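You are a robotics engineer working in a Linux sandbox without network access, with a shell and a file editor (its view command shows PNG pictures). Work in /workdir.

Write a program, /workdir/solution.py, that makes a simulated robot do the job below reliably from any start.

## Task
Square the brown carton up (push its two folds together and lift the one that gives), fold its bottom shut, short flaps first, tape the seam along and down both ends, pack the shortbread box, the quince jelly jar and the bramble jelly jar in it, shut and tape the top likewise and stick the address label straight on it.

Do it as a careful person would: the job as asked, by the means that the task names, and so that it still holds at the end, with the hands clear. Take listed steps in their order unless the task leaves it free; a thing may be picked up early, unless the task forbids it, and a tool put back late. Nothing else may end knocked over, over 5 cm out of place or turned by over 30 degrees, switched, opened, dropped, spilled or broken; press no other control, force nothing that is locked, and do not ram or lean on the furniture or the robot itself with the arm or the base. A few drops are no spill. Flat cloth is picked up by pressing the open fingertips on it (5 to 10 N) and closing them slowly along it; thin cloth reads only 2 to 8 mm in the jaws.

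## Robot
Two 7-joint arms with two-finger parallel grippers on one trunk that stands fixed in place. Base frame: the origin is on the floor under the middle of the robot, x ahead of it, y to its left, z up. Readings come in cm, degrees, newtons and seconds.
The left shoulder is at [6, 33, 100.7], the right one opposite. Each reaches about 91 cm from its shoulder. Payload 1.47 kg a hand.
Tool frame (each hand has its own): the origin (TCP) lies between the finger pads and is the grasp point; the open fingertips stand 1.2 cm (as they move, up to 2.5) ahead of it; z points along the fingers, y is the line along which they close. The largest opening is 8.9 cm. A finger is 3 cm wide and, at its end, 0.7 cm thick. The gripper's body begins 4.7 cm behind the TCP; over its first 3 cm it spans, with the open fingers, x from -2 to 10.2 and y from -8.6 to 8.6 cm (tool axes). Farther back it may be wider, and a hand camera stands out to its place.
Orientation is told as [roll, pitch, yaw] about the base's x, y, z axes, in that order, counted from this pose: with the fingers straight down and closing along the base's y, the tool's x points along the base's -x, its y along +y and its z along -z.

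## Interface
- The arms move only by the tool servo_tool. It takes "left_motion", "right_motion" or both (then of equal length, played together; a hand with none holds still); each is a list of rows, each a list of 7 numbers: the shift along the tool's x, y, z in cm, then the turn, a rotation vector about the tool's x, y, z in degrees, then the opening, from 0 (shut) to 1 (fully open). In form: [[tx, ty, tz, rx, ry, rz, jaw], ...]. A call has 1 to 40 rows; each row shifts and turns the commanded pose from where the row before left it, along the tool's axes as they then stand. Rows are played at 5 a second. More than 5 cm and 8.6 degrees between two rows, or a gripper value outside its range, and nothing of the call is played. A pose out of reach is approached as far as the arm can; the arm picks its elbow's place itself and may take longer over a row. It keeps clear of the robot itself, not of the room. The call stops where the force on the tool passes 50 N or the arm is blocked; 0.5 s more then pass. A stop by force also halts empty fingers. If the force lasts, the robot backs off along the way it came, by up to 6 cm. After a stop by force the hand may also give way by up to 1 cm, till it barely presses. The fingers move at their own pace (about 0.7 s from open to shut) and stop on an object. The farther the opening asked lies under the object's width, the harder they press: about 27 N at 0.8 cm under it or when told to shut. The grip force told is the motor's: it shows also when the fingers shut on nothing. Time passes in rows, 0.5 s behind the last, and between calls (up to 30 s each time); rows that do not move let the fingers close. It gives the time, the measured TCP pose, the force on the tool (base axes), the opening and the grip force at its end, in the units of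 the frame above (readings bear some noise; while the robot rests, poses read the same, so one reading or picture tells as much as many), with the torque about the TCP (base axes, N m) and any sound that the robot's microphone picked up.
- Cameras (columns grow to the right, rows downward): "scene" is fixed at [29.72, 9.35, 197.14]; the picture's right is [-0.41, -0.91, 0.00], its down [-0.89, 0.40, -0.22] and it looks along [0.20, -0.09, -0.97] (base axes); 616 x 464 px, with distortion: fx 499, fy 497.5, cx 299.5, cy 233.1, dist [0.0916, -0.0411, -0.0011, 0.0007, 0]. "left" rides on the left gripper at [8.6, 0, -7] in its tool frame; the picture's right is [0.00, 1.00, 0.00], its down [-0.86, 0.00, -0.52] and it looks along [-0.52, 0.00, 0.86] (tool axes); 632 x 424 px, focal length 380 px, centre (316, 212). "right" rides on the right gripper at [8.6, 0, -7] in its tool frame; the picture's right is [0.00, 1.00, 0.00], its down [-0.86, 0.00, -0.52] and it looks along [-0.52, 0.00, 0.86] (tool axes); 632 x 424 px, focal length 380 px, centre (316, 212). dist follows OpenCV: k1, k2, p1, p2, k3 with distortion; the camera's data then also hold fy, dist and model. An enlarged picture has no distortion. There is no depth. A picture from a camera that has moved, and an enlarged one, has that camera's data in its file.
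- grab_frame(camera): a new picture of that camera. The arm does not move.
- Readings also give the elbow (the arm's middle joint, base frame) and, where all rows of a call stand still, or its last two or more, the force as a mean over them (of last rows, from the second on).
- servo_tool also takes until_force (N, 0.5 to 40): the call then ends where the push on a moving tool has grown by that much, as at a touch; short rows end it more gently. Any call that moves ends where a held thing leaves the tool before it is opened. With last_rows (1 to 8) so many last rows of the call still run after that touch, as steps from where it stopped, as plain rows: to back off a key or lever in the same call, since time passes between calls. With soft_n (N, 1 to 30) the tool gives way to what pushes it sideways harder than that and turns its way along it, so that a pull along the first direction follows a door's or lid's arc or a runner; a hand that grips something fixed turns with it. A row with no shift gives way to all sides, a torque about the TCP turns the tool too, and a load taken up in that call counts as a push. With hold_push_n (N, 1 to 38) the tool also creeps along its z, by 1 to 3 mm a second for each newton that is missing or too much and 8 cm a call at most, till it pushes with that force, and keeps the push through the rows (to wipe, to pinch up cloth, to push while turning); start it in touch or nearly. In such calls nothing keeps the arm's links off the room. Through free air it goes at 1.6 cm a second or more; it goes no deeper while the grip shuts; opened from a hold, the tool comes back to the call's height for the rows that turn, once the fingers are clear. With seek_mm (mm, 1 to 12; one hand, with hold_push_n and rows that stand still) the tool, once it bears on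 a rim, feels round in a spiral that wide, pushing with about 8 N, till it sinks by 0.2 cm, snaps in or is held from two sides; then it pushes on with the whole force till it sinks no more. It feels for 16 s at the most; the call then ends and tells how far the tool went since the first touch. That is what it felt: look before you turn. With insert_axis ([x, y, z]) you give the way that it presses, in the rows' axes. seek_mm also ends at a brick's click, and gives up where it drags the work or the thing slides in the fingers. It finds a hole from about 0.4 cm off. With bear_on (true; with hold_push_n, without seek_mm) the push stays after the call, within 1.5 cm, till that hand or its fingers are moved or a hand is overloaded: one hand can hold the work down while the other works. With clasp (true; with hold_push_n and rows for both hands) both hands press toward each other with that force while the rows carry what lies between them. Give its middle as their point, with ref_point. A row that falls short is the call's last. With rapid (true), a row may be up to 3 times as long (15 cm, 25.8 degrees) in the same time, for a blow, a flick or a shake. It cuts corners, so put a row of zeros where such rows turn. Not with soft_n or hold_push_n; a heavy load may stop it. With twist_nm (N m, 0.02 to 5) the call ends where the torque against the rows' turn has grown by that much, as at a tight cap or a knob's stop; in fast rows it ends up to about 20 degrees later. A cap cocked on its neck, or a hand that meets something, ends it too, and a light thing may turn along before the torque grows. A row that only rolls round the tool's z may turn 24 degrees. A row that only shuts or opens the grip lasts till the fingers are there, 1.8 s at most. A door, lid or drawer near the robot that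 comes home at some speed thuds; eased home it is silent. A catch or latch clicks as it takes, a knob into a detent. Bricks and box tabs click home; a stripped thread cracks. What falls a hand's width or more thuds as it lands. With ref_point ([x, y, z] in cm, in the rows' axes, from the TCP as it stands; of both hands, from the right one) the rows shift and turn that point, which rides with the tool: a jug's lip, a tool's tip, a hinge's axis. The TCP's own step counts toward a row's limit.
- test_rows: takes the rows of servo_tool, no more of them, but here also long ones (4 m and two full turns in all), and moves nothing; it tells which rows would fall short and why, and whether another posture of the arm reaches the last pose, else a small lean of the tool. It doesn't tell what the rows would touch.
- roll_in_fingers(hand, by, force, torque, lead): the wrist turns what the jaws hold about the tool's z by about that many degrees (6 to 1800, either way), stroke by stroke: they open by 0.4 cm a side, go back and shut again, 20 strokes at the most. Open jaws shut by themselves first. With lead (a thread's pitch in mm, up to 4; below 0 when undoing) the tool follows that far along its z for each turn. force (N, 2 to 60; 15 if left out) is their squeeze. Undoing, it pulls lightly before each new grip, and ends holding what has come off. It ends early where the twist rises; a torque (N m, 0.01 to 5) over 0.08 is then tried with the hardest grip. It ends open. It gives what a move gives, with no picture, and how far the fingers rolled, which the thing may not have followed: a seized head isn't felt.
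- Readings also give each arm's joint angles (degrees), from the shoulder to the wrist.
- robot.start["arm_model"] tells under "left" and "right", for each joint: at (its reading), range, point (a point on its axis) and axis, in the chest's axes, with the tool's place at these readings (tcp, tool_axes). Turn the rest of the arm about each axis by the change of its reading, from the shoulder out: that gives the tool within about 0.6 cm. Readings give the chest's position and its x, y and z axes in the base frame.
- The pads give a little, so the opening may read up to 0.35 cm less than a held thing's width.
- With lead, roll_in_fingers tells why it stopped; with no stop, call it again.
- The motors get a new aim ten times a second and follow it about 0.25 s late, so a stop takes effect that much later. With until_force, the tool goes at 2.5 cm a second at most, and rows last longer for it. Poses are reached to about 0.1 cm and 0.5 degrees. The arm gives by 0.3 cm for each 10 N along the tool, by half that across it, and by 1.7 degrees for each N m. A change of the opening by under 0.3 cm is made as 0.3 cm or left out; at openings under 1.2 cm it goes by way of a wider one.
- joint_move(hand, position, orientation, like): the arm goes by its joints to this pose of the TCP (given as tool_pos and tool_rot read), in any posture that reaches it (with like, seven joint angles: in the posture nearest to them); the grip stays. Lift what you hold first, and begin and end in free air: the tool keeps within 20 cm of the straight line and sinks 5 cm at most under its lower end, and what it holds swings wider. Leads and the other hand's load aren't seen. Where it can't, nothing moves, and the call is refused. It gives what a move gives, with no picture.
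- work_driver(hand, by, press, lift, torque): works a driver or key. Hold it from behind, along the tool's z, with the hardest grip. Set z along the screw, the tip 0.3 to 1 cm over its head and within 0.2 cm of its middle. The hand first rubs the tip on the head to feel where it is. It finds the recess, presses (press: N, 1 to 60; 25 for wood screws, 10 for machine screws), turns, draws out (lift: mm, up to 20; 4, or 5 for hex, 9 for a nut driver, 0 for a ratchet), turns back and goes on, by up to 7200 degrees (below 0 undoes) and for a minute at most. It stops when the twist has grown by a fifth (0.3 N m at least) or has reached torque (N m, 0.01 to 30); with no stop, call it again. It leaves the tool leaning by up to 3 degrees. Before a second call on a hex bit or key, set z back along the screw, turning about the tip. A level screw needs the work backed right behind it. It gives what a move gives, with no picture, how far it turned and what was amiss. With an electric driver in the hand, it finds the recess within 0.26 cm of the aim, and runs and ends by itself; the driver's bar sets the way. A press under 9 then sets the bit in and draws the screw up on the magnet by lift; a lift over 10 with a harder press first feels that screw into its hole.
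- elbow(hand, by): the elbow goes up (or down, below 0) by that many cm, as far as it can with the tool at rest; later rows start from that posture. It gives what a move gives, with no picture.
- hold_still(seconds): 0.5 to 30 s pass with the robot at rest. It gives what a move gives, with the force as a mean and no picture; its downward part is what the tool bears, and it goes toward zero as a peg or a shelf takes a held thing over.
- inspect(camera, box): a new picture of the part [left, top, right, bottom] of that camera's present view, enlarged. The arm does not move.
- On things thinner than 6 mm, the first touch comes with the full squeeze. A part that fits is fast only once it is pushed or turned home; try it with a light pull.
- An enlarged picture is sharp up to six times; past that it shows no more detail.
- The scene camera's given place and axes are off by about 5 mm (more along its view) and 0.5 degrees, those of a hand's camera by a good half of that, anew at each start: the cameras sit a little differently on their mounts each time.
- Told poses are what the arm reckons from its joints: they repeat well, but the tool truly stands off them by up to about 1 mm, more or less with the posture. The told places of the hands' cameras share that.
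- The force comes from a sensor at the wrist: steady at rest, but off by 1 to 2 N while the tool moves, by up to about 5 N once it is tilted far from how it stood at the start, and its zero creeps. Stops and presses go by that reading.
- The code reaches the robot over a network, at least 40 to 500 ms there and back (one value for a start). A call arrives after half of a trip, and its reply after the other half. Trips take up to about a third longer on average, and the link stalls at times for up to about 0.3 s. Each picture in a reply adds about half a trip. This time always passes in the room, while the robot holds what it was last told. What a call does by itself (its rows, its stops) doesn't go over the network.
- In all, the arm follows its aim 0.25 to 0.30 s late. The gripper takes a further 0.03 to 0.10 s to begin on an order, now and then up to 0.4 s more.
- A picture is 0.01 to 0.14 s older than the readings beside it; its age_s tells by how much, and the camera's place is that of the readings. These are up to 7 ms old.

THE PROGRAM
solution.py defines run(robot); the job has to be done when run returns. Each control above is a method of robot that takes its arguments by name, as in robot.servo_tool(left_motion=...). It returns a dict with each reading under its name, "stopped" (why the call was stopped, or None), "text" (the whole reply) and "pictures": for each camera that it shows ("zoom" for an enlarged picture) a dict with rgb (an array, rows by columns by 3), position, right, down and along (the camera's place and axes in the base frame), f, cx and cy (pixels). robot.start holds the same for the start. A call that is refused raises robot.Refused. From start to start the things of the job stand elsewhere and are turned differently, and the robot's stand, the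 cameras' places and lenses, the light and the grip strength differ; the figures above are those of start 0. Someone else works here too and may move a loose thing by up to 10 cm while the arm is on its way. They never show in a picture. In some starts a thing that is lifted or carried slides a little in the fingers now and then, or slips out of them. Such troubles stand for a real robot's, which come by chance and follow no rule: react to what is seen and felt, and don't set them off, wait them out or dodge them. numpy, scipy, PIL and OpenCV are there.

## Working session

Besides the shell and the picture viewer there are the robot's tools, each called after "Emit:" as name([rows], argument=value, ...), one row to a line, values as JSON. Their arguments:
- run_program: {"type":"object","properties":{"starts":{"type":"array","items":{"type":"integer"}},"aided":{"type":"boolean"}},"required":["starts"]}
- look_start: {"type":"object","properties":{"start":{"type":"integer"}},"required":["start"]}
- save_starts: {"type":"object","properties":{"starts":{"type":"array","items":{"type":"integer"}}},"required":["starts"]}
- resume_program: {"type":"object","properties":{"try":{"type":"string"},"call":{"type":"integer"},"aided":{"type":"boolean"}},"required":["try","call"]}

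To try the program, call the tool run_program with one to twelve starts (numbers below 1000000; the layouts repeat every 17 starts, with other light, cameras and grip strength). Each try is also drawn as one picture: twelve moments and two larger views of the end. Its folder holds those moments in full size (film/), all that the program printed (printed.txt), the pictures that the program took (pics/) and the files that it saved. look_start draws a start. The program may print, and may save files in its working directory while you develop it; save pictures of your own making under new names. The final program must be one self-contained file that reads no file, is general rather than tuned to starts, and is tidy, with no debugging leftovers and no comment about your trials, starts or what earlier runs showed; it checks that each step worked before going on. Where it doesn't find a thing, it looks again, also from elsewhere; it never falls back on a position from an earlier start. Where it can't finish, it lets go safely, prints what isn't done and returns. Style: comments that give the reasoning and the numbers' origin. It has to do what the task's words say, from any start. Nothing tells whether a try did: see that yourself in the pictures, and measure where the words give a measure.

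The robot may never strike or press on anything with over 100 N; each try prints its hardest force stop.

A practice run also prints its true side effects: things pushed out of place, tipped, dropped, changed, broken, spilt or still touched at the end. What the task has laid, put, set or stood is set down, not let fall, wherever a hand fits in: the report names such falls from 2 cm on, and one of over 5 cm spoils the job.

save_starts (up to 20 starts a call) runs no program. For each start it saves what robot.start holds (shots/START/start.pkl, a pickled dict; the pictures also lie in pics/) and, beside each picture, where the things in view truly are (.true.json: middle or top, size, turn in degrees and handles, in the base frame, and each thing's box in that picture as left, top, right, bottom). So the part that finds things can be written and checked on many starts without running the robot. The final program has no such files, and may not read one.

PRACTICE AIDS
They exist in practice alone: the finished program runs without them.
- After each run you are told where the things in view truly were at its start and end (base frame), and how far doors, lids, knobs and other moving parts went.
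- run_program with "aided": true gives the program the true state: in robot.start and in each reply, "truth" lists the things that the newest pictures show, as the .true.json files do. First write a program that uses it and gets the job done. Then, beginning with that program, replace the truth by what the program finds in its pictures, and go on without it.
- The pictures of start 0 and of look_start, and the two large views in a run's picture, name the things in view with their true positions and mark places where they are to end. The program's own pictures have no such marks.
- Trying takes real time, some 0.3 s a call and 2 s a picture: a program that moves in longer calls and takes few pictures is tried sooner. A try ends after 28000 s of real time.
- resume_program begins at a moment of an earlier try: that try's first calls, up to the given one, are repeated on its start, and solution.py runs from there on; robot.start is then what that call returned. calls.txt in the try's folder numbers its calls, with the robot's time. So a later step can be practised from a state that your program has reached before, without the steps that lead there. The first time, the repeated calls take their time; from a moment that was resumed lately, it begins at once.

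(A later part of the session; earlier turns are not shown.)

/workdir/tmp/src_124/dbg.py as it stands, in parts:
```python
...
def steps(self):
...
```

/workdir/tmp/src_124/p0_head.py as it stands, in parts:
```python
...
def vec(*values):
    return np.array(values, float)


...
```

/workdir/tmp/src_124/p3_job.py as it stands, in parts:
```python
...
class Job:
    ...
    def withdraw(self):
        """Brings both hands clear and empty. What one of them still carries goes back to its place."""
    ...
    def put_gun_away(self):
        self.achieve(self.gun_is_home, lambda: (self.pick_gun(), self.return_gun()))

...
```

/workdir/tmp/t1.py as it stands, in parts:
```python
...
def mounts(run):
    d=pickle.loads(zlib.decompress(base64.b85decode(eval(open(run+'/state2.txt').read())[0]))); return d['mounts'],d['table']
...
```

View /workdir/tmp/m.png

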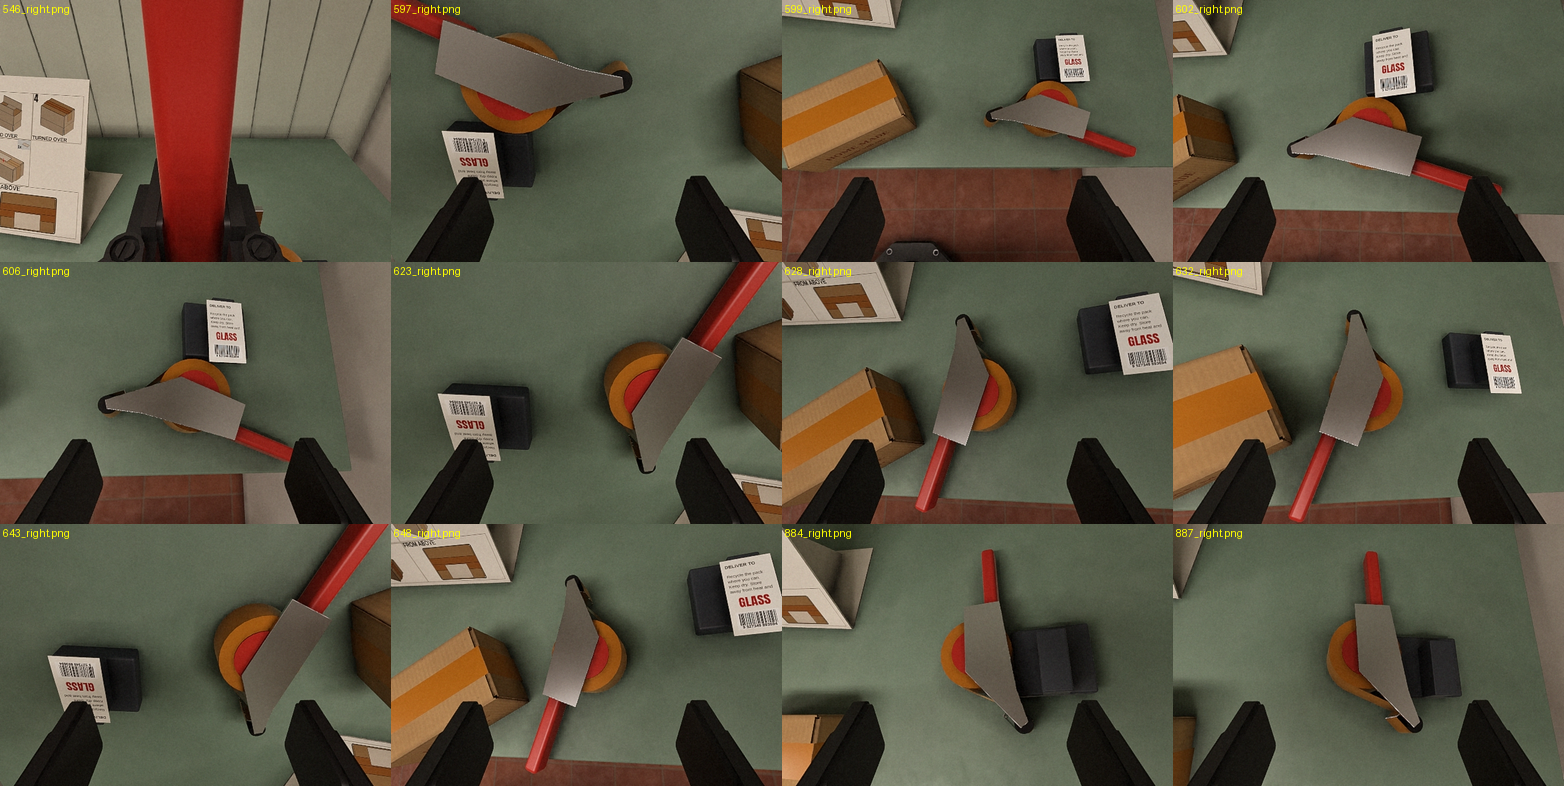

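```bash
cd /workdir && sed -n '/^GUN = /,/^LABEL/p' src/p1_see.py | head -50; grep -n "HUB\|GUN_STANCES\|def gun" src/p1_see.py; cat src/x17.py; cat src/p2_move.py; ls -d runs/*_start201 runs/*_start218
```

```text
GUN = Shape("red", lambda: [block((0.6, 0, 2.9), (12.8, 1.9, 2.6)), drum(HUB[:2], 3.58, HUB[2] - 0.1, HUB[2])], 5, 360)
# After a fall it lies on its plate or its face, or stands on either edge, with its tail on the
# table, on another thing or in the air.
GUN_STANCES = [gun_stance(*form) for form in ((0, 0, 2.9), (180, 4, 3.2), (-90, 22, 5.35), (-90, 0, 5.35),
                                              (-90, -48, 5.6), (90, 7, 5.9), (90, -20, 6.1))]
LABEL = label_at(7.5)  # on its stand
157:def gun_stance(roll, pitch, height):
173:HUB = vec(12.95, 2.78, 5.45)  # the top of the tape roll's red middle
174:GUN = Shape("red", lambda: [block((0.6, 0, 2.9), (12.8, 1.9, 2.6)), drum(HUB[:2], 3.58, HUB[2] - 0.1, HUB[2])], 5, 360)
177:GUN_STANCES = [gun_stance(*form) for form in ((0, 0, 2.9), (180, 4, 3.2), (-90, 22, 5.35), (-90, 0, 5.35),
def run(robot):
    global SPY
    SPY = Spy(robot); job = Job(SPY); job.steps(); arms = job.arms
    job.withdraw()
    L = 27.55
    def W(*poses, **kw): arms.go("right", *[within_reach("right", p) for p in poses], **kw)
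    def release():
        arms.carrying = None
        arms.grip("right", 0.7); W(shifted(arms.aim["right"], -arms.aim["right"].axes[:, 2] * 7), step=1); W(shifted(arms.aim["right"], UP * 14)); arms.ready("right")
    def hang(hub, yaw_x, sign):
        """flat -> handle up (face to the robot) -> end-on grip with tool x = sign * face -> hanging with tool x along yaw_x"""
        job.pick_gun(); p = gun_way(job.gun_home, job.gun_home)[0][-2]
        R = p.axes @ turn(UP, 42); out = p.axes[:, 2]; h = np.cross(UP, out)
        q = Pose(vec(66, job.gun_home.at[1] - 2, job.table + 14), R)
        W(p, shifted(q, UP * 8), shifted(q, UP * 3), step=2); W(shifted(q, -UP), step=.4, touch=3); at = arms.measured("right").at; release()
        along = -R[:, 0]; tail = at - along * 6.05; g = Pose(tail, frame(along, -out * sign), 0.8)
        arms.travel("right", shifted(g, UP * 16), reaching_down(5, wrap(5 - bearing(g.axes[:, 0]) + (20 if yaw_x > 0 else -20)) - (20 if yaw_x > 0 else -20)))
        W(shifted(g, -along * 9)); W(g, step=1); arms.grip("right", 0); arms.carrying = "right"
        j7 = arms.last["right_joint angles"][-1]; y0 = wrap(bearing(g.axes[:, 0]) + j7) - j7
        a, b = vec(*(tail + h * 8)[:2], job.table + L + 3), vec(min(hub[0], 66), hub[1], job.table + L + 3)
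        W(*[Pose(a + (b - a) * s, rpy(0, 0, 180 + y0 + (yaw_x - y0) * s)) for s in (0, .3, .6, 1)], step=1.5, swing=5)
    def face_down(x, dy, yaw):
        hub = vec(x, job.gun_home.at[1] + dy, job.table); hang(hub, yaw, -1); nose = hub + heading(yaw) * 11.5
        W(*[Pose(nose - heading(yaw) * L * cosd(s) + UP * (3 + L * sind(s)), rpy(0, min(60, 90 - s), 180 + yaw)) for s in (72, 58, 44, 30, 15, 1)], step=1.5, swing=5); release()
    def handle_up(x, dy, yaw):
        hub = vec(x, job.gun_home.at[1] + dy, job.table); hang(hub, wrap(yaw - 90 - 10) + 10, -1)
        ax = np.cross(UP, heading(yaw)); R = arms.aim["right"].axes
        t = hub - heading(yaw) * 8.6 + UP * 19.3
        W(Pose(t + UP * 8 + heading(yaw) * 4, turn(ax, -20) @ R), Pose(t + UP * 2, turn(ax, -42) @ R), step=1.5, swing=5)
        W(Pose(t - UP, turn(ax, -42) @ R), step=0.4, touch=3); release()
    for kind, *case in CASES:
        try:
            job.attempt(job.find_gun); job.gun_home = job.gun_home or job.gun
            log('==== make', kind, case)
            (face_down if kind == 'u' else handle_up)(*case)
        except Setback as e:
            log('==== emulation trouble', e); print('emulation trouble', case); break
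        log('==== case', kind, case)
        try: job.put_gun_away(); log('==== ok', np.round(job.gun.at - job.gun_home.at, 1), round(job.gun.yaw - job.gun_home.yaw))
        except Failed as e: print('FAILED', case, e); log('==== FAILED', e); break
        job.withdraw()

# ---------------------------------------------------------------- moving

Pose = namedtuple("Pose", "at axes jaw", defaults=(None,))  # of the TCP; jaw None: as it is
STROKE = 8.88  # the jaws' full opening
HALF_FINGER = 1.5
MOST_ROWS = 40  # in one call
CAMERA_AT = vec(8.6, 0, -7)  # in the tool's frame, with the picture's right, down and depth
CAMERA_AXES = np.array([[0, 1, 0], [-0.856, 0, -0.517], [-0.517, 0, 0.856]])
READY = {"left": vec(55, 31, 106), "right": vec(55, -31, 106)}  # 10 cm above the tallest carton
EASY_JOINTS = (0, 10, 0, 100, 0, 70, 0)  # elbow up and every joint far from its ends
# From the arm's model: upper arm and forearm (65) less a margin, and the wrist's middle,
# which lies behind the TCP and beside the tool's axis.
ARM, WRIST, WRIST_OFFSET = 63.0, 24.7, 7.6


class Setback(Exception):
    """A move went otherwise than meant; the step may be tried afresh."""


class Dropped(Setback):
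    """The held thing has left the fingers."""


def tips_at(point, axes, jaw):
    """The pose that has the middle between the fingertips at point.

    The fingers swing on links of 5.5 cm, so they reach farther the more they close.
    """
    ahead = math.sqrt(5.5 ** 2 - (jaw * STROKE / 2 - 0.9) ** 2) - 2.98
    return Pose(point - axes[:, 2] * ahead, axes, jaw)


def camera_at(eye, target, up=X):
    """The pose, with open fingers, from which the hand's camera looks from eye at target."""
    along = unit(target - eye)
    right = unit(np.cross(along, up))
    axes = np.column_stack([right, np.cross(along, right), along]) @ CAMERA_AXES
    axes = Rotation.from_matrix(axes).as_matrix()
    return Pose(eye - axes @ CAMERA_AT, axes, 1)


def shifted(pose, shift, jaw=None):
    return Pose(pose.at + shift, pose.axes, pose.jaw if jaw is None else jaw)


def beyond_reach(hand, pose):
    """By how much the wrist's middle would lie too far from the shoulder."""
    x, y, z = pose.axes.T @ (pose.at - SHOULDER[hand])
    return max(0, math.hypot(math.hypot(x, y) - WRIST_OFFSET, z - WRIST) - ARM)


def within_reach(hand, pose):
    """The pose, drawn in toward the shoulder as far as the arm needs."""
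    inward = -heading(bearing(pose.at - pose.axes[:, 2] * WRIST - SHOULDER[hand]))
    for _ in range(3):
        pose = shifted(pose, inward * beyond_reach(hand, pose))
    return pose


def leant(hand, pose):
    """The pose, with the wrist tipped toward the shoulder as far as the arm needs, and that angle."""
    axis = np.cross(pose.at - SHOULDER[hand], UP)
    for angle in range(46):
        tipped = pose._replace(axes=turn(axis, angle) @ pose.axes)
        if not beyond_reach(hand, tipped):
            break
    return tipped, angle


class Arms:
    """Moves the hands through poses in the base frame and keeps track of where they are told to be.

    That is not where they are: the arms give like springs, and a push is made by aiming
    into the thing.
    """

    def __init__(self, robot):
        self.robot = robot
        self.last = robot.start
        self.aim = {hand: Pose(None, None, 1) for hand in HANDS}
        self.carrying = None  # the hand that holds a thing; no move changes its grip
        self.heard = []  # tape rips as it pays out, and snaps when it is cut
        self.settle()

    def measured(self, hand):
        return Pose(vec(*self.last[hand + "_tool_pos"]), rpy(*self.last[hand + "_tool_rot"]), self.aim[hand].jaw)

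    def force(self, hand):
        return vec(*self.last[hand + "_ft_force"])

    def width(self, hand):
        return self.last[hand + "_grip_width"]

    def settle(self, hands=HANDS):
        """Takes the measured pose for the aim, as the robot does after a stop."""
        for hand in hands:
            self.aim[hand] = self.measured(hand)

    def note(self, reply):
        """Takes in a move's reply, and returns why it was stopped, if it was."""
        self.last = reply
        self.heard += re.findall(r"rip|snap", " ".join(re.findall(r"heard: (.*)", reply["text"])))
        hand, stop = self.carrying, reply["stopped"]
        if hand and re.search(rf"\({hand} hand\): the held thing left|^(?!.*hand\)).*held thing left", stop or ""):
            self.carrying = None
            self.settle()
            raise Dropped(f"the {hand} hand lost what it held")
        return stop

    def interpolate(self, paths, step, swing):
        """One pose a row for each hand; the hands pass their n-th waypoints together."""
        trails = {hand: [self.aim[hand]] for hand in paths}
        for k in range(max(map(len, paths.values()))):
            legs = {}
            for hand, path in paths.items():
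                here, there = trails[hand][-1], path[min(k, len(path) - 1)]
                legs[hand] = (here, there.at - here.at, Rotation.from_matrix(here.axes.T @ there.axes).as_rotvec(),
                              here.jaw if there.jaw is None or hand == self.carrying else there.jaw)
            count = max(1, *(math.ceil(max(np.linalg.norm(shift) / step, np.degrees(np.linalg.norm(spin)) / swing))
                             for _, shift, spin, _ in legs.values()))
            for hand, (here, shift, spin, jaw) in legs.items():
                trails[hand] += [Pose(here.at + shift * s, here.axes @ cv2.Rodrigues(spin * s)[0], jaw)
                                 for s in np.arange(1, count + 1) / count]
        return {hand: trail[1:] for hand, trail in trails.items()}

    def rows(self, hand, trail):
        rows = []
        for here, there in zip([self.aim[hand]] + trail, trail):
            spin = Rotation.from_matrix(here.axes.T @ there.axes).as_rotvec(degrees=True)
            rows.append([float(v) for v in (*here.axes.T @ (there.at - here.at), *spin, min(1, max(0, there.jaw)))])
        return rows

    def move(self, step=4.0, swing=8.0, touch=None, **paths):
        """Plays lists of poses (left=, right=), at most step cm and swing degrees a row.

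        The defaults lie a little under the robot's limits for a row. With touch, the move ends
        where the push has grown by that much, and returns whether it did.
        """
        trails, shortfalls = self.interpolate(paths, step, swing), 0
        while trails:
            motions = {hand + "_motion": self.rows(hand, trail[:MOST_ROWS]) for hand, trail in trails.items()}
            before = dict(self.aim)
            stop = self.note(self.robot.servo_tool(**motions, **({"until_force": touch} if touch else {})))
            text = self.last["text"]
            row = re.search(r"(?:stopped in|as far as the arm can:) row (\d+)", text)
            done = min(int(row[1]) if row else MOST_ROWS, *map(len, trails.values()))
            self.aim.update({hand: trail[done - 1] for hand, trail in trails.items()})
            short = re.findall(r"(left|right) hand out of reach", text)
            self.settle(HANDS if stop else short)
            shortfalls += bool(short)
            if "as was asked" in text:
                return True
            if stop and "left the tool" not in text:
                raise Setback(f"the arm was stopped: {stop}")
            if "leant on" in text or shortfalls > 2:
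                raise Setback("the arm met something or fell short")
            rest = {hand: trail[done:] for hand, trail in trails.items() if trail[done:]}
            if stop:
                # Card that only passed between the fingers counts as held too. Go on, and
                # give a resting hand back the push that the stop took from it.
                rest = {hand: trails[hand][done - 1:] if hand in trails else [before[hand]] for hand in HANDS}
            trails = rest and self.interpolate(rest, step * 1.05, swing * 1.05)
        return False

    def go(self, hand, *poses, **options):
        return self.move(**{hand: poses}, **options)

    def shift(self, hand, shift, **options):
        return self.go(hand, shifted(self.aim[hand], shift), **options)

    def approach(self, **options):
        """A move through what should be free air. 10 N is twice the sensor's error on the move."""
        if self.move(touch=10, **options):
            raise Setback("something was in the way")

    def grip(self, hand, jaw):
        """Rows that stand still give the fingers time."""
        self.go(hand, *[self.aim[hand]._replace(jaw=jaw)] * 2)

    def press(self, hand, normal, force, zero, stiffness=15):
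        """Creeps against a face until it pushes back with that force, and returns how far it went.

        zero is the sensor's reading in free air. stiffness (N/cm) is that of arm and face together.
        """
        gone = 0
        for _ in range(14):
            missing = force - (self.force(hand) - zero) @ normal
            if abs(missing) < max(1, 0.12 * force):
                break
            creep = float(np.clip(missing / stiffness, -0.5, 0.5))
            gone += creep
            if gone > 1.7 + force / 6:  # the gap it begins with, and the give of a stretched arm
                raise Setback("what was to be pressed gave way")
            self.shift(hand, -normal * creep)
        return gone

    def travel(self, hand, pose, like=EASY_JOINTS):
        """A long way through free air. It goes by the joints, which rows would wind up to their ends."""
        pose = within_reach(hand, pose)
        goal = dict(hand=hand, position=pose.at.tolist(), like=[float(q) for q in like],
                    orientation=Rotation.from_matrix(pose.axes @ FINGERS_DOWN).as_euler("xyz", degrees=True).tolist())
        # From a stretched or twisted posture there may be no way. Rows then bring the hand high
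        # in front of its shoulder, where it has room to swing, and next lower its fingers.
        here = self.aim[hand]
        roomy = here._replace(at=READY[hand] + UP * 6)
        lowered = roomy._replace(axes=cv2.Rodrigues(np.cross(UP, here.axes[:, 2]))[0] @ here.axes)
        for detour in (roomy, lowered, None):
            try:
                stop = self.note(self.robot.joint_move(**goal))
                break
            except self.robot.Refused as refusal:
                if detour is None:
                    raise Setback(f"the {hand} arm finds no way: {refusal}") from None
                self.go(hand, within_reach(hand, detour))
        self.settle(HANDS if stop else [hand])
        if stop:
            raise Setback(f"the arm was stopped: {stop}")
        if pose.jaw not in (None, self.aim[hand].jaw):
            self.grip(hand, pose.jaw)

    def raise_elbow(self, hand):
        with contextlib.suppress(self.robot.Refused):  # it is as high as it goes
            self.settle(HANDS if self.note(self.robot.elbow(hand=hand, by=8)) else [hand])

    def ready(self, hand):
        if np.linalg.norm(self.aim[hand].at - READY[hand]) > 1:
            self.travel(hand, Pose(READY[hand], rpy(0, 0, 180)))
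runs/114_start201
runs/116_start218
```

```bash
cd /workdir && cat > src/x19.py <<'EOF'
def run(robot):
    global SPY
    SPY = Spy(robot); job = Job(SPY); job.steps(); arms = job.arms
    for m in job.mounts.values(): m[:] = 0
    job.carton = job.carton._replace(at=vec(61.5, -5, job.table))
    try: job.put_gun_away(); log('==== ok')
    except Failed as e: print('FAILED', e); log('==== FAILED', e)
    job.withdraw()
EOF
src/mk from=114:201:7 x19.py; sed -n 150,180p src/p1_see.py
```

```text
114_start201 call 604
def label_at(height, droop=0, slack=0.1):
    """The label with its middle at that height and its +x end hanging down; form: height, droop."""
    def bodies(height, droop):
        return [block((0, 0, 0), (10, 5.6, 0.02)) @ turn(Y, droop).T + UP * height]
    return Shape("white", bodies, height, 360 if droop else 180, (height, droop), (slack, 10 * slack))


def gun_stance(roll, pitch, height):
    """The gun rolled about its length and with its nose raised, its origin under the middle of its
    tape roll, which is that high; form: roll, pitch, height."""
    parts = (block((-12.2, -2.8, 0), (12.8, 1.9, 2.6)), drum((0, 0), 5.35, -2.45, 2.45),  # handle and roll
             drum((10.5, -6.0), 1.2, -2.45, 2.45),  # the roller, and the tape that runs to it
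             slab(vec(4.1, 3.4, -2.4), vec(7.3, -8.6, 0), UP * 4.8, X * 0.02))
    if roll == 180:  # all that the plate leaves in view
        parts = block((-13.2, -2.8, 0), (10.8, 1.9, 2.6)), parts[1][parts[1][:, 1] > 1]

    def bodies(roll, pitch, height):
        return [part @ (turn(Y, -pitch) @ turn(X, roll)).T + UP * height for part in parts]
    return Shape("gun", bodies, height, 360, (roll, pitch, height), (4, 8, 0.3))


# The other things, measured on them. The gun's origin is under the middle of its handle.
FLAT, SQUARED, SEALED = lying(2, 0.5), lying(85, 5), standing(SHUT_END, 90, 90, 90, 3)
HUB = vec(12.95, 2.78, 5.45)  # the top of the tape roll's red middle
GUN = Shape("red", lambda: [block((0.6, 0, 2.9), (12.8, 1.9, 2.6)), drum(HUB[:2], 3.58, HUB[2] - 0.1, HUB[2])], 5, 360)
# After a fall it lies on its plate or its face, or stands on either edge, with its tail on the
# table, on another thing or in the air.
GUN_STANCES = [gun_stance(*form) for form in ((0, 0, 2.9), (180, 4, 3.2), (-90, 22, 5.35), (-90, 0, 5.35),
                                              (-90, -48, 5.6), (90, 7, 5.9), (90, -20, 6.1))]
LABEL = label_at(7.5)  # on its stand
SHORTBREAD = Shape("green", lambda: [block((0, 0, 2.25), (11, 5, 4.5))], 3, 180)
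```

Emit:
resume_program(try="124_start235", call=535, aided=true)

```text
start 235: the program ran to its end; ended at 1496 s after 119 calls; force stops 0; side effects: parcel gun on the floor; picture: runs/125_start235/film.png
truly, at the start (base frame, cm): brown carton middle [62.9, -3.2, 74.2], turned -96.0 degrees; shortbread box middle [78.1, 17.1, 76.2], turned 78.0 degrees; brown carton inside top [59.0, -2.8, 80.3], turned -96.0 degrees; quince jelly jar middle [58.7, 18.5, 77.0], turned -88.0 degrees; bramble jelly jar middle [56.5, 30.4, 77.0], turned 97.0 degrees; address label middle [73.0, -49.1, 81.5], turned -88.0 degrees; brown carton back bottom flap middle [54.0, -14.3, 75.0], turned to 0.0 degrees (shut 90.0, open 0.0); brown carton back wall middle [61.6, -15.1, 75.0], turned to 178.0 degrees (shut 90.0, open 0.0); brown carton front bottom flap middle [55.3, -2.3, 74.2], turned to 0.0 degrees (shut 90.0, open 0.0); brown carton left bottom flap middle [56.2, 2.1, 74.8], turned to 0.0 degrees (shut 90.0, open 0.0); brown carton left wall middle [63.4, 1.3, 74.8], turned to 2.0 degrees (shut 90.0, open 0.0); brown carton back top flap middle [69.2, -16.0, 75.0], turned to 0.0 degrees (shut 90.0, open 0.0); brown carton front top flap middle [70.5, -4.0, 74.2], turned to 0.0 degrees (shut 90.0, open 0.0); brown carton left top flap middle [70.6, 0.5, 74.8], turned to 0.0 degrees (shut 90.0, open 0.0); red tape gun middle [71.9, -33.8, 76.9], turned 5.0 degrees
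truly, at the end (base frame, cm): brown carton middle [74.6, 6.3, 78.7], turned -46.0 degrees; shortbread box middle [72.4, 0.2, 76.8], turned 44.0 degrees; quince jelly jar middle [70.7, 6.2, 77.5], turned -44.0 degrees; bramble jelly jar middle [66.1, 2.0, 77.5], turned -34.0 degrees; address label middle [73.0, -49.1, 81.5], turned -88.0 degrees; brown carton left top flap middle [64.9, 7.5, 82.9], turned to 89.9 degrees (shut 90.0, open 0.0); brown carton left wall middle [62.7, 9.7, 78.7], turned to 89.8 degrees (shut 90.0, open 0.0); brown carton front top flap middle [72.4, 4.2, 83.3], turned to 90.2 degrees (shut 90.0, open 0.0); label stand middle [75.7, -49.1, 77.7], turned -88.0 degrees; brown carton back top flap middle [67.9, -0.2, 83.3], turned to 90.2 degrees (shut 90.0, open 0.0); brown carton left bottom flap middle [64.9, 7.5, 74.5], turned to 89.6 degrees (shut 90.0, open 0.0); brown carton back wall middle [65.7, -2.3, 78.7], turned to 90.2 degrees (shut 90.0, open 0.0); brown carton right top flap middle [75.5, -3.5, 82.9], turned to 89.9 degrees (shut 90.0, open 0.0)
truly, parts that move: brown carton back bottom flap turns from 90 (shut) to 0 (open) degrees: 0 at the start, 0 to 91.9 on the way, 90 at the end; brown carton back wall turns from 90 (shut) to 0 (open) degrees: 178 at the start, 45 to 178 on the way, 90.2 at the end; brown carton front bottom flap turns from 90 (shut) to 0 (open) degrees: 0 at the start, 0 to 90.5 on the way, 90 at the end; brown carton left bottom flap turns from 90 (shut) to 0 (open) degrees: 0 at the start, 0 to 113.5 on the way, 89.6 at the end; brown carton left wall turns from 90 (shut) to 0 (open) degrees: 2 at the start, 2 to 135 on the way, 89.8 at the end; brown carton back top flap turns from 90 (shut) to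 0 (open) degrees: 0 at the start, -5 to 90.5 on the way, 90.2 at the end; brown carton front top flap turns from 90 (shut) to 0 (open) degrees: 0 at the start, -1.4 to 91.9 on the way, 90.2 at the end; brown carton left top flap turns from 90 (shut) to 0 (open) degrees: 0 at the start, -3.2 to 113.4 on the way, 89.9 at the end
FAILED the fingers missed the fallen tape gun
```

```bash
cd /workdir; grep -v "FIT card" runs/125_start235/log.txt | grep -v -E "^\S+ \[[0-9]+\] (look|overviews|search_gun|withdraw)" | cut -c1-230 | head -130
```

```text
605 [1160] find_gun:1519 R 61.8,-36.5,97.1 F -0,1,-0 w0.0 j 6,17,-11,95,4,68,170
606 [1162] find_gun:1519 R 61.8,-36.5,97.1 F 0,0,0 w8.9 j 6,17,-11,95,4,68,170
607 PIC v607_right find_gun:1520
   FIT red lv5.0 [] -> [62.11, -41.7] -31.2 [] m0.00
609 PIC v609_right overviews:794
   FIT gun lv2.9 [0.0, 0.0, 3.0] -> [67.59, -4.2] -68.3 [0.6, 9.6, 2.9] m0.18
   FIT gun lv3.2 [180.0, 4.0, 3.0] -> [64.01, -44.6] 69.6 [179.8, 1.5, 3.2] m0.38
   FIT gun lv5.3 [-90.0, 22.0, 5.0] -> [63.24, -6.31] 125.7 [-100.6, 20.0, 5.3] m0.17
   FIT gun lv5.3 [-90.0, 0.0, 5.0] -> [68.13, -6.78] -59.9 [-89.0, 0.1, 5.4] m0.08
   FIT gun lv5.6 [-90.0, -48.0, 6.0] -> [63.81, 1.7] 115.9 [-91.2, -49.2, 5.6] m0.07
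   FIT gun lv5.9 [90.0, 7.0, 6.0] -> [63.98, -4.54] 117.6 [64.6, 3.8, 5.9] m0.28
   FIT gun lv6.1 [90.0, -20.0, 6.0] -> [65.32, -2.07] -55.0 [92.1, -12.6, 6.1] m0.18
612 PIC v612_right search_gun:1543
615 PIC v615_right search_gun:1543
   FIT gun lv2.9 [0.0, 0.0, 3.0] -> [64.04, -44.83] 149.4 [-2.7, 4.6, 2.6] m0.09
   FIT gun lv3.2 [180.0, 4.0, 3.0] -> [64.24, -44.83] 68.9 [169.7, 2.1, 2.6] m0.61
   FIT gun lv5.3 [-90.0, 22.0, 5.0] -> [68.58, -41.71] -115.4 [-88.7, 13.5, 5.4] m0.06
   FIT gun lv5.3 [-90.0, 0.0, 5.0] -> [62.09, -50.31] 44.8 [-93.9, 8.9, 5.3] m0.09
   FIT gun lv5.6 [-90.0, -48.0, 6.0] -> [64.05, -45.69] 74.2 [-89.0, -48.3, 5.6] m0.05
   FIT gun lv5.9 [90.0, 7.0, 6.0] -> [62.27, -49.45] 49.5 [91.9, 3.9, 6.1] m0.12
   FIT gun lv6.1 [90.0, -20.0, 6.0] -> [63.69, -47.62] 44.5 [91.3, -20.0, 6.0] m0.13
617 [1191] move_fallen_gun:1639 R 58.0,-53.3,99.1 F -0,0,0 w8.9 j -37,17,19,92,-6,72,94
618 [1192] move_fallen_gun:1639 R 58.0,-53.2,99.1 F -0,1,0 w5.4 j -37,17,19,92,-6,72,94
619 [1195] move_fallen_gun:1640 R 58.0,-53.3,87.2 F 0,1,-0 w5.4 j -36,23,16,104,-8,54,95
620 [1199] move_fallen_gun:1641 R 58.0,-53.3,77.1 F 0,0,0 w5.4 j -35,33,15,107,-12,41,98
621 [1201] move_fallen_gun:1642 R 58.1,-53.2,77.1 F -0,1,-0 w2.2 j -35,33,15,107,-12,41,98
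622 [1210] lower:1624 R 65.7,-31.4,96.7 F -0,0,-3 w2.2 j 9,31,-27,129,-42,-68,-24
623 [1214] lower:1624 R 61.5,-31.2,84.1 F -0,0,-4 w2.2 j -2,53,-25,112,-66,-81,-76
624 [1217] lower:1625 R 61.6,-31.3,80.7 F -0,0,-2 w2.2 j -6,57,-20,110,-66,-79,-81 stopped in row 11 (right hand): the force on the tool changed by as much as was asked; the commanded pose now lies on the row's line, as far along 
625 [1218] put_back:1635 R 61.5,-31.3,80.7 F -1,1,-0 w7.1 j -6,57,-20,110,-66,-79,-81
626 [1220] put_back:1637 R 56.9,-35.9,83.0 F -0,0,0 w7.1 j -16,51,-18,118,-75,-80,-85
627 [1222] put_back:1638 R 56.9,-36.0,99.0 F -0,0,0 w7.1 j -14,27,-22,119,-87,-76,-63
628 [1228] find_gun:1519 R 61.5,-36.4,97.2 F -0,0,0 w7.1 j 2,16,-6,95,2,68,171
629 [1229] find_gun:1519 R 61.5,-36.4,97.2 F 0,0,0 w8.9 j 2,16,-6,95,2,68,170
630 PIC v630_right find_gun:1520
   FIT red lv5.0 [] -> [64.55, -37.38] -25.0 [] m0.08
632 PIC v632_right overviews:794
   FIT gun lv2.9 [0.0, 0.0, 3.0] -> [67.64, -4.2] -65.9 [0.4, 5.3, 2.9] m0.18
   FIT gun lv3.2 [180.0, 4.0, 3.0] -> [64.23, -34.64] -24.2 [178.9, -4.7, 3.2] m0.78
   FIT gun lv5.3 [-90.0, 22.0, 5.0] -> [62.55, -5.51] 125.1 [-95.5, 16.7, 5.4] m0.14
   FIT gun lv5.3 [-90.0, 0.0, 5.0] -> [62.28, -5.36] -68.3 [-87.2, 9.5, 5.3] m0.23
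   FIT gun lv5.6 [-90.0, -48.0, 6.0] -> [62.08, 0.56] 115.8 [-108.2, -19.2, 5.0] m0.00
   FIT gun lv5.9 [90.0, 7.0, 6.0] -> [59.99, -0.7] 141.4 [90.3, 4.2, 5.9] m0.15
   FIT gun lv6.1 [90.0, -20.0, 6.0] -> [68.48, -6.11] -21.4 [93.1, -44.3, 6.2] m0.21
635 PIC v635_right search_gun:1543
638 PIC v638_right search_gun:1543
   FIT gun lv2.9 [0.0, 0.0, 3.0] -> [64.34, -34.62] 127.8 [-10.7, 0.8, 3.1] m0.09
   FIT gun lv3.2 [180.0, 4.0, 3.0] -> [64.16, -34.91] -25.9 [173.7, 3.6, 3.1] m0.70
   FIT gun lv5.3 [-90.0, 22.0, 5.0] -> [61.92, -34.75] -38.9 [-99.1, 26.3, 5.6] m0.13
   FIT gun lv5.3 [-90.0, 0.0, 5.0] -> [61.87, -34.84] -39.6 [-96.3, 26.3, 5.6] m0.13
   FIT gun lv5.6 [-90.0, -48.0, 6.0] -> [64.25, -36.29] -3.3 [-104.5, -41.3, 5.5] m0.10
   FIT gun lv5.9 [90.0, 7.0, 6.0] -> [68.51, -43.37] 134.3 [91.4, 1.6, 5.8] m0.10
   FIT gun lv6.1 [90.0, -20.0, 6.0] -> [62.25, -35.4] -41.4 [92.1, -13.2, 6.1] m0.14
640 [1262] move_fallen_gun:1639 R 56.2,-28.0,99.1 F 0,1,0 w8.9 j -17,6,24,106,-3,68,-146
641 [1263] move_fallen_gun:1639 R 56.2,-28.0,99.1 F 0,0,0 w5.3 j -17,6,24,106,-3,68,-146
642 [1264] move_fallen_gun:1640 R 56.3,-27.9,87.1 F -0,1,-0 w5.3 j -16,14,23,117,-7,50,-143
643 [1269] move_fallen_gun:1641 R 56.2,-27.9,77.0 F -0,1,0 w5.3 j -14,26,20,120,-14,36,-138
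644 [1271] move_fallen_gun:1642 R 56.2,-27.9,77.1 F -0,0,0 w2.2 j -14,26,20,120,-14,36,-138
645 [1280] lower:1624 R 69.5,-31.6,98.0 F -0,1,-4 w2.2 j -27,21,32,132,7,-36,-22
646 [1284] lower:1624 R 61.5,-31.2,84.0 F -0,1,-3 w2.2 j -38,50,15,114,-83,-56,-85
647 [1287] lower:1625 R 61.5,-31.2,80.8 F -0,0,-2 w2.2 j -38,55,14,113,-81,-56,-91 stopped in row 11 (right hand): the force on the tool changed by as much as was asked; the commanded pose now lies on the row's line, as far along 
648 [1289] put_back:1635 R 61.5,-31.1,80.8 F -0,0,0 w7.1 j -38,55,14,113,-81,-56,-90
649 [1291] put_back:1637 R 56.9,-35.8,83.1 F 0,1,-0 w7.1 j -43,49,10,119,-88,-61,-88
650 [1292] put_back:1638 R 57.0,-35.9,99.1 F -0,0,0 w7.1 j -43,26,10,118,-96,-64,-62
651 [1298] find_gun:1519 R 61.5,-36.4,97.1 F 0,1,0 w7.1 j 6,16,-11,96,3,68,170 heard: thud
652 [1299] find_gun:1519 R 61.5,-36.4,97.0 F -0,0,0 w8.9 j 6,16,-11,96,3,68,170
653 PIC v653_right find_gun:1520
   FIT red lv5.0 [] -> [71.5, -26.0] 30.5 [] m0.00
655 PIC v655_right overviews:794
   FIT gun lv2.9 [0.0, 0.0, 3.0] -> [67.92, -4.94] -69.0 [0.6, 10.7, 2.9] m0.18
   FIT gun lv3.2 [180.0, 4.0, 3.0] -> [64.62, -8.63] 121.1 [180.5, 7.8, 3.2] m0.21
   FIT gun lv5.3 [-90.0, 22.0, 5.0] -> [63.19, -7.11] 126.8 [-95.7, 18.8, 5.4] m0.15
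   FIT gun lv5.3 [-90.0, 0.0, 5.0] -> [64.31, -10.37] -47.2 [-90.7, -29.7, 5.4] m0.21
   FIT gun lv5.6 [-90.0, -48.0, 6.0] -> [61.1, 2.32] 118.1 [-108.9, -12.3, 5.1] m0.00
   FIT gun lv5.9 [90.0, 7.0, 6.0] -> [60.77, 7.1] 122.9 [88.7, 9.3, 5.9] m0.08
   FIT gun lv6.1 [90.0, -20.0, 6.0] -> [68.59, -6.22] -18.7 [92.9, -46.0, 6.1] m0.21
658 PIC v658_right search_gun:1543
661 PIC v661_right search_gun:1543
   FIT gun lv2.9 [0.0, 0.0, 3.0] -> [60.01, -0.91] 99.4 [3.4, 2.3, 2.9] m0.18
   FIT gun lv3.2 [180.0, 4.0, 3.0] -> [58.36, -2.5] 136.6 [179.1, 6.3, 3.2] m0.17
   FIT gun lv5.3 [-90.0, 22.0, 5.0] -> [61.62, -4.66] -64.5 [-86.5, 28.8, 4.7] m0.42
   FIT gun lv5.3 [-90.0, 0.0, 5.0] -> [62.9, -6.2] 118.1 [-97.3, 8.9, 5.2] m0.37
   FIT gun lv5.6 [-90.0, -48.0, 6.0] -> [62.34, -6.12] -60.5 [-86.2, -40.3, 5.0] m0.35
   FIT gun lv5.9 [90.0, 7.0, 6.0] -> [63.46, -8.28] 119.6 [85.9, 42.7, 5.0] m0.56
   FIT gun lv6.1 [90.0, -20.0, 6.0] -> [65.32, -11.32] -63.7 [98.0, -24.5, 5.2] m0.36
663 [1329] move_fallen_gun:1639 R 63.4,-8.3,103.5 F -0,0,0 w8.9 j 23,33,0,61,-0,86,84
664 [1331] move_fallen_gun:1640 R 63.5,-8.2,91.6 F -0,0,0 w8.9 j 23,33,0,80,-0,67,84
665 [1335] move_fallen_gun:1641 R 63.6,-8.2,84.7 F -0,0,1 w8.9 j 24,37,-0,85,0,58,84 stopped in row 12 (right hand): the force on the tool changed by as much as was asked; the commanded pose now lies on the row's line, as far alon
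666 [1338] move_fallen_gun:1642 R 63.7,-8.2,85.9 F -5,-2,16 w0.0 j 23,36,-0,84,0,59,84
667 [1342] move_fallen_gun:1644 R 63.6,-8.2,85.9 F 0,0,0 w8.9 j 23,36,-0,84,0,60,84
!!  Setback the fingers missed the fallen tape gun ['find_gun:1524', 'search_gun:1555', 'lay_gun_flat:1586', 'move_fallen_gun:1645']
670 [1351] find_gun:1519 R 61.5,-36.3,97.1 F 0,0,-0 w8.9 j 5,17,-10,95,3,68,170
671 PIC v671_right find_gun:1520
   FIT red lv5.0 [] -> [73.5, -27.5] 40.5 [] m0.00
673 PIC v673_right overviews:794
   FIT gun lv2.9 [0.0, 0.0, 3.0] -> [62.59, -1.53] -6.6 [1.0, -4.9, 2.9] m0.11
   FIT gun lv3.2 [180.0, 4.0, 3.0] -> [67.55, -7.16] 124.5 [180.8, 5.8, 3.2] m0.19
   FIT gun lv5.3 [-90.0, 22.0, 5.0] -> [62.97, 8.3] 123.8 [-91.2, 24.9, 5.4] m0.05
   FIT gun lv5.3 [-90.0, 0.0, 5.0] -> [63.52, -3.27] -62.3 [-88.6, 2.4, 5.3] m0.19
   FIT gun lv5.6 [-90.0, -48.0, 6.0] -> [67.26, -8.84] -22.2 [-89.3, -40.6, 5.6] m0.22
   FIT gun lv5.9 [90.0, 7.0, 6.0] -> [64.45, 5.55] 105.2 [87.1, -18.6, 5.8] m0.21
   FIT gun lv6.1 [90.0, -20.0, 6.0] -> [71.05, -4.4] -14.7 [92.5, -42.1, 6.1] m0.20
676 PIC v676_right search_gun:1543
679 PIC v679_right search_gun:1543
   FIT gun lv2.9 [0.0, 0.0, 3.0] -> [69.03, -7.17] -71.3 [1.5, -1.0, 2.9] m0.18
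   FIT gun lv3.2 [180.0, 4.0, 3.0] -> [66.51, -10.82] 92.4 [181.5, 6.8, 3.2] m0.14
   FIT gun lv5.3 [-90.0, 22.0, 5.0] -> [65.39, -6.01] 119.3 [-97.4, 1.2, 4.6] m0.33
   FIT gun lv5.3 [-90.0, 0.0, 5.0] -> [62.61, -2.26] -58.4 [-87.1, -10.1, 4.9] m0.32
   FIT gun lv5.6 [-90.0, -48.0, 6.0] -> [64.96, -5.64] -53.1 [-82.5, -47.5, 4.8] m0.29
   FIT gun lv5.9 [90.0, 7.0, 6.0] -> [67.17, -9.86] 123.0 [86.2, 44.4, 4.9] m0.44
   FIT gun lv6.1 [90.0, -20.0, 6.0] -> [67.07, -9.62] -58.5 [92.9, -35.9, 5.4] m0.36
681 [1380] move_fallen_gun:1639 R 66.1,-10.2,103.5 F 0,0,0 w8.9 j 22,39,-2,50,1,91,77
682 [1382] move_fallen_gun:1640 R 67.2,-9.9,91.5 F 0,0,0 w8.9 j 22,40,-2,68,2,71,77
683 [1386] move_fallen_gun:1641 R 67.3,-9.8,84.8 F 0,0,0 w8.9 j 22,44,-2,74,2,62,77 stopped in row 12 (right hand): the force on the tool changed by as much as was asked; the commanded pose now lies on the row's line, as far along
684 [1388] move_fallen_gun:1642 R 67.5,-10.0,85.9 F -5,-3,15 w0.0 j 22,42,-2,74,2,63,77
685 [1390] move_fallen_gun:1644 R 67.5,-10.0,85.9 F 0,0,0 w8.9 j 22,42,-2,74,2,63,77
!!  Setback the fingers missed the fallen tape gun ['find_gun:1524', 'search_gun:1555', 'lay_gun_flat:1586', 'move_fallen_gun:1645']
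688 [1399] find_gun:1519 R 61.5,-36.4,97.0 F 0,1,-0 w8.9 j 6,17,-11,96,3,68,170
689 PIC v689_right find_gun:1520
   FIT red lv5.0 [] -> [71.5, -26.0] 30.5 [] m0.00
691 PIC v691_right overviews:794
   FIT gun lv2.9 [0.0, 0.0, 3.0] -> [71.89, 5.59] -42.6 [0.8, 2.7, 2.9] m0.12
   FIT gun lv3.2 [180.0, 4.0, 3.0] -> [71.35, -4.29] 128.5 [180.2, -0.0, 3.2] m0.17
   FIT gun lv5.3 [-90.0, 22.0, 5.0] -> [67.03, 1.76] 135.6 [-90.8, 19.6, 5.3] m0.09
   FIT gun lv5.3 [-90.0, 0.0, 5.0] -> [65.3, -0.45] -52.0 [-88.9, -2.9, 5.3] m0.16
   FIT gun lv5.6 [-90.0, -48.0, 6.0] -> [69.9, 3.96] -48.7 [-89.3, -51.9, 5.6] m0.14
   FIT gun lv5.9 [90.0, 7.0, 6.0] -> [72.39, 0.48] 126.4 [89.3, 5.1, 5.9] m0.09
   FIT gun lv6.1 [90.0, -20.0, 6.0] -> [74.32, -1.39] -4.5 [90.9, -39.1, 6.1] m0.19
694 PIC v694_right search_gun:1543
697 PIC v697_right search_gun:1543
```

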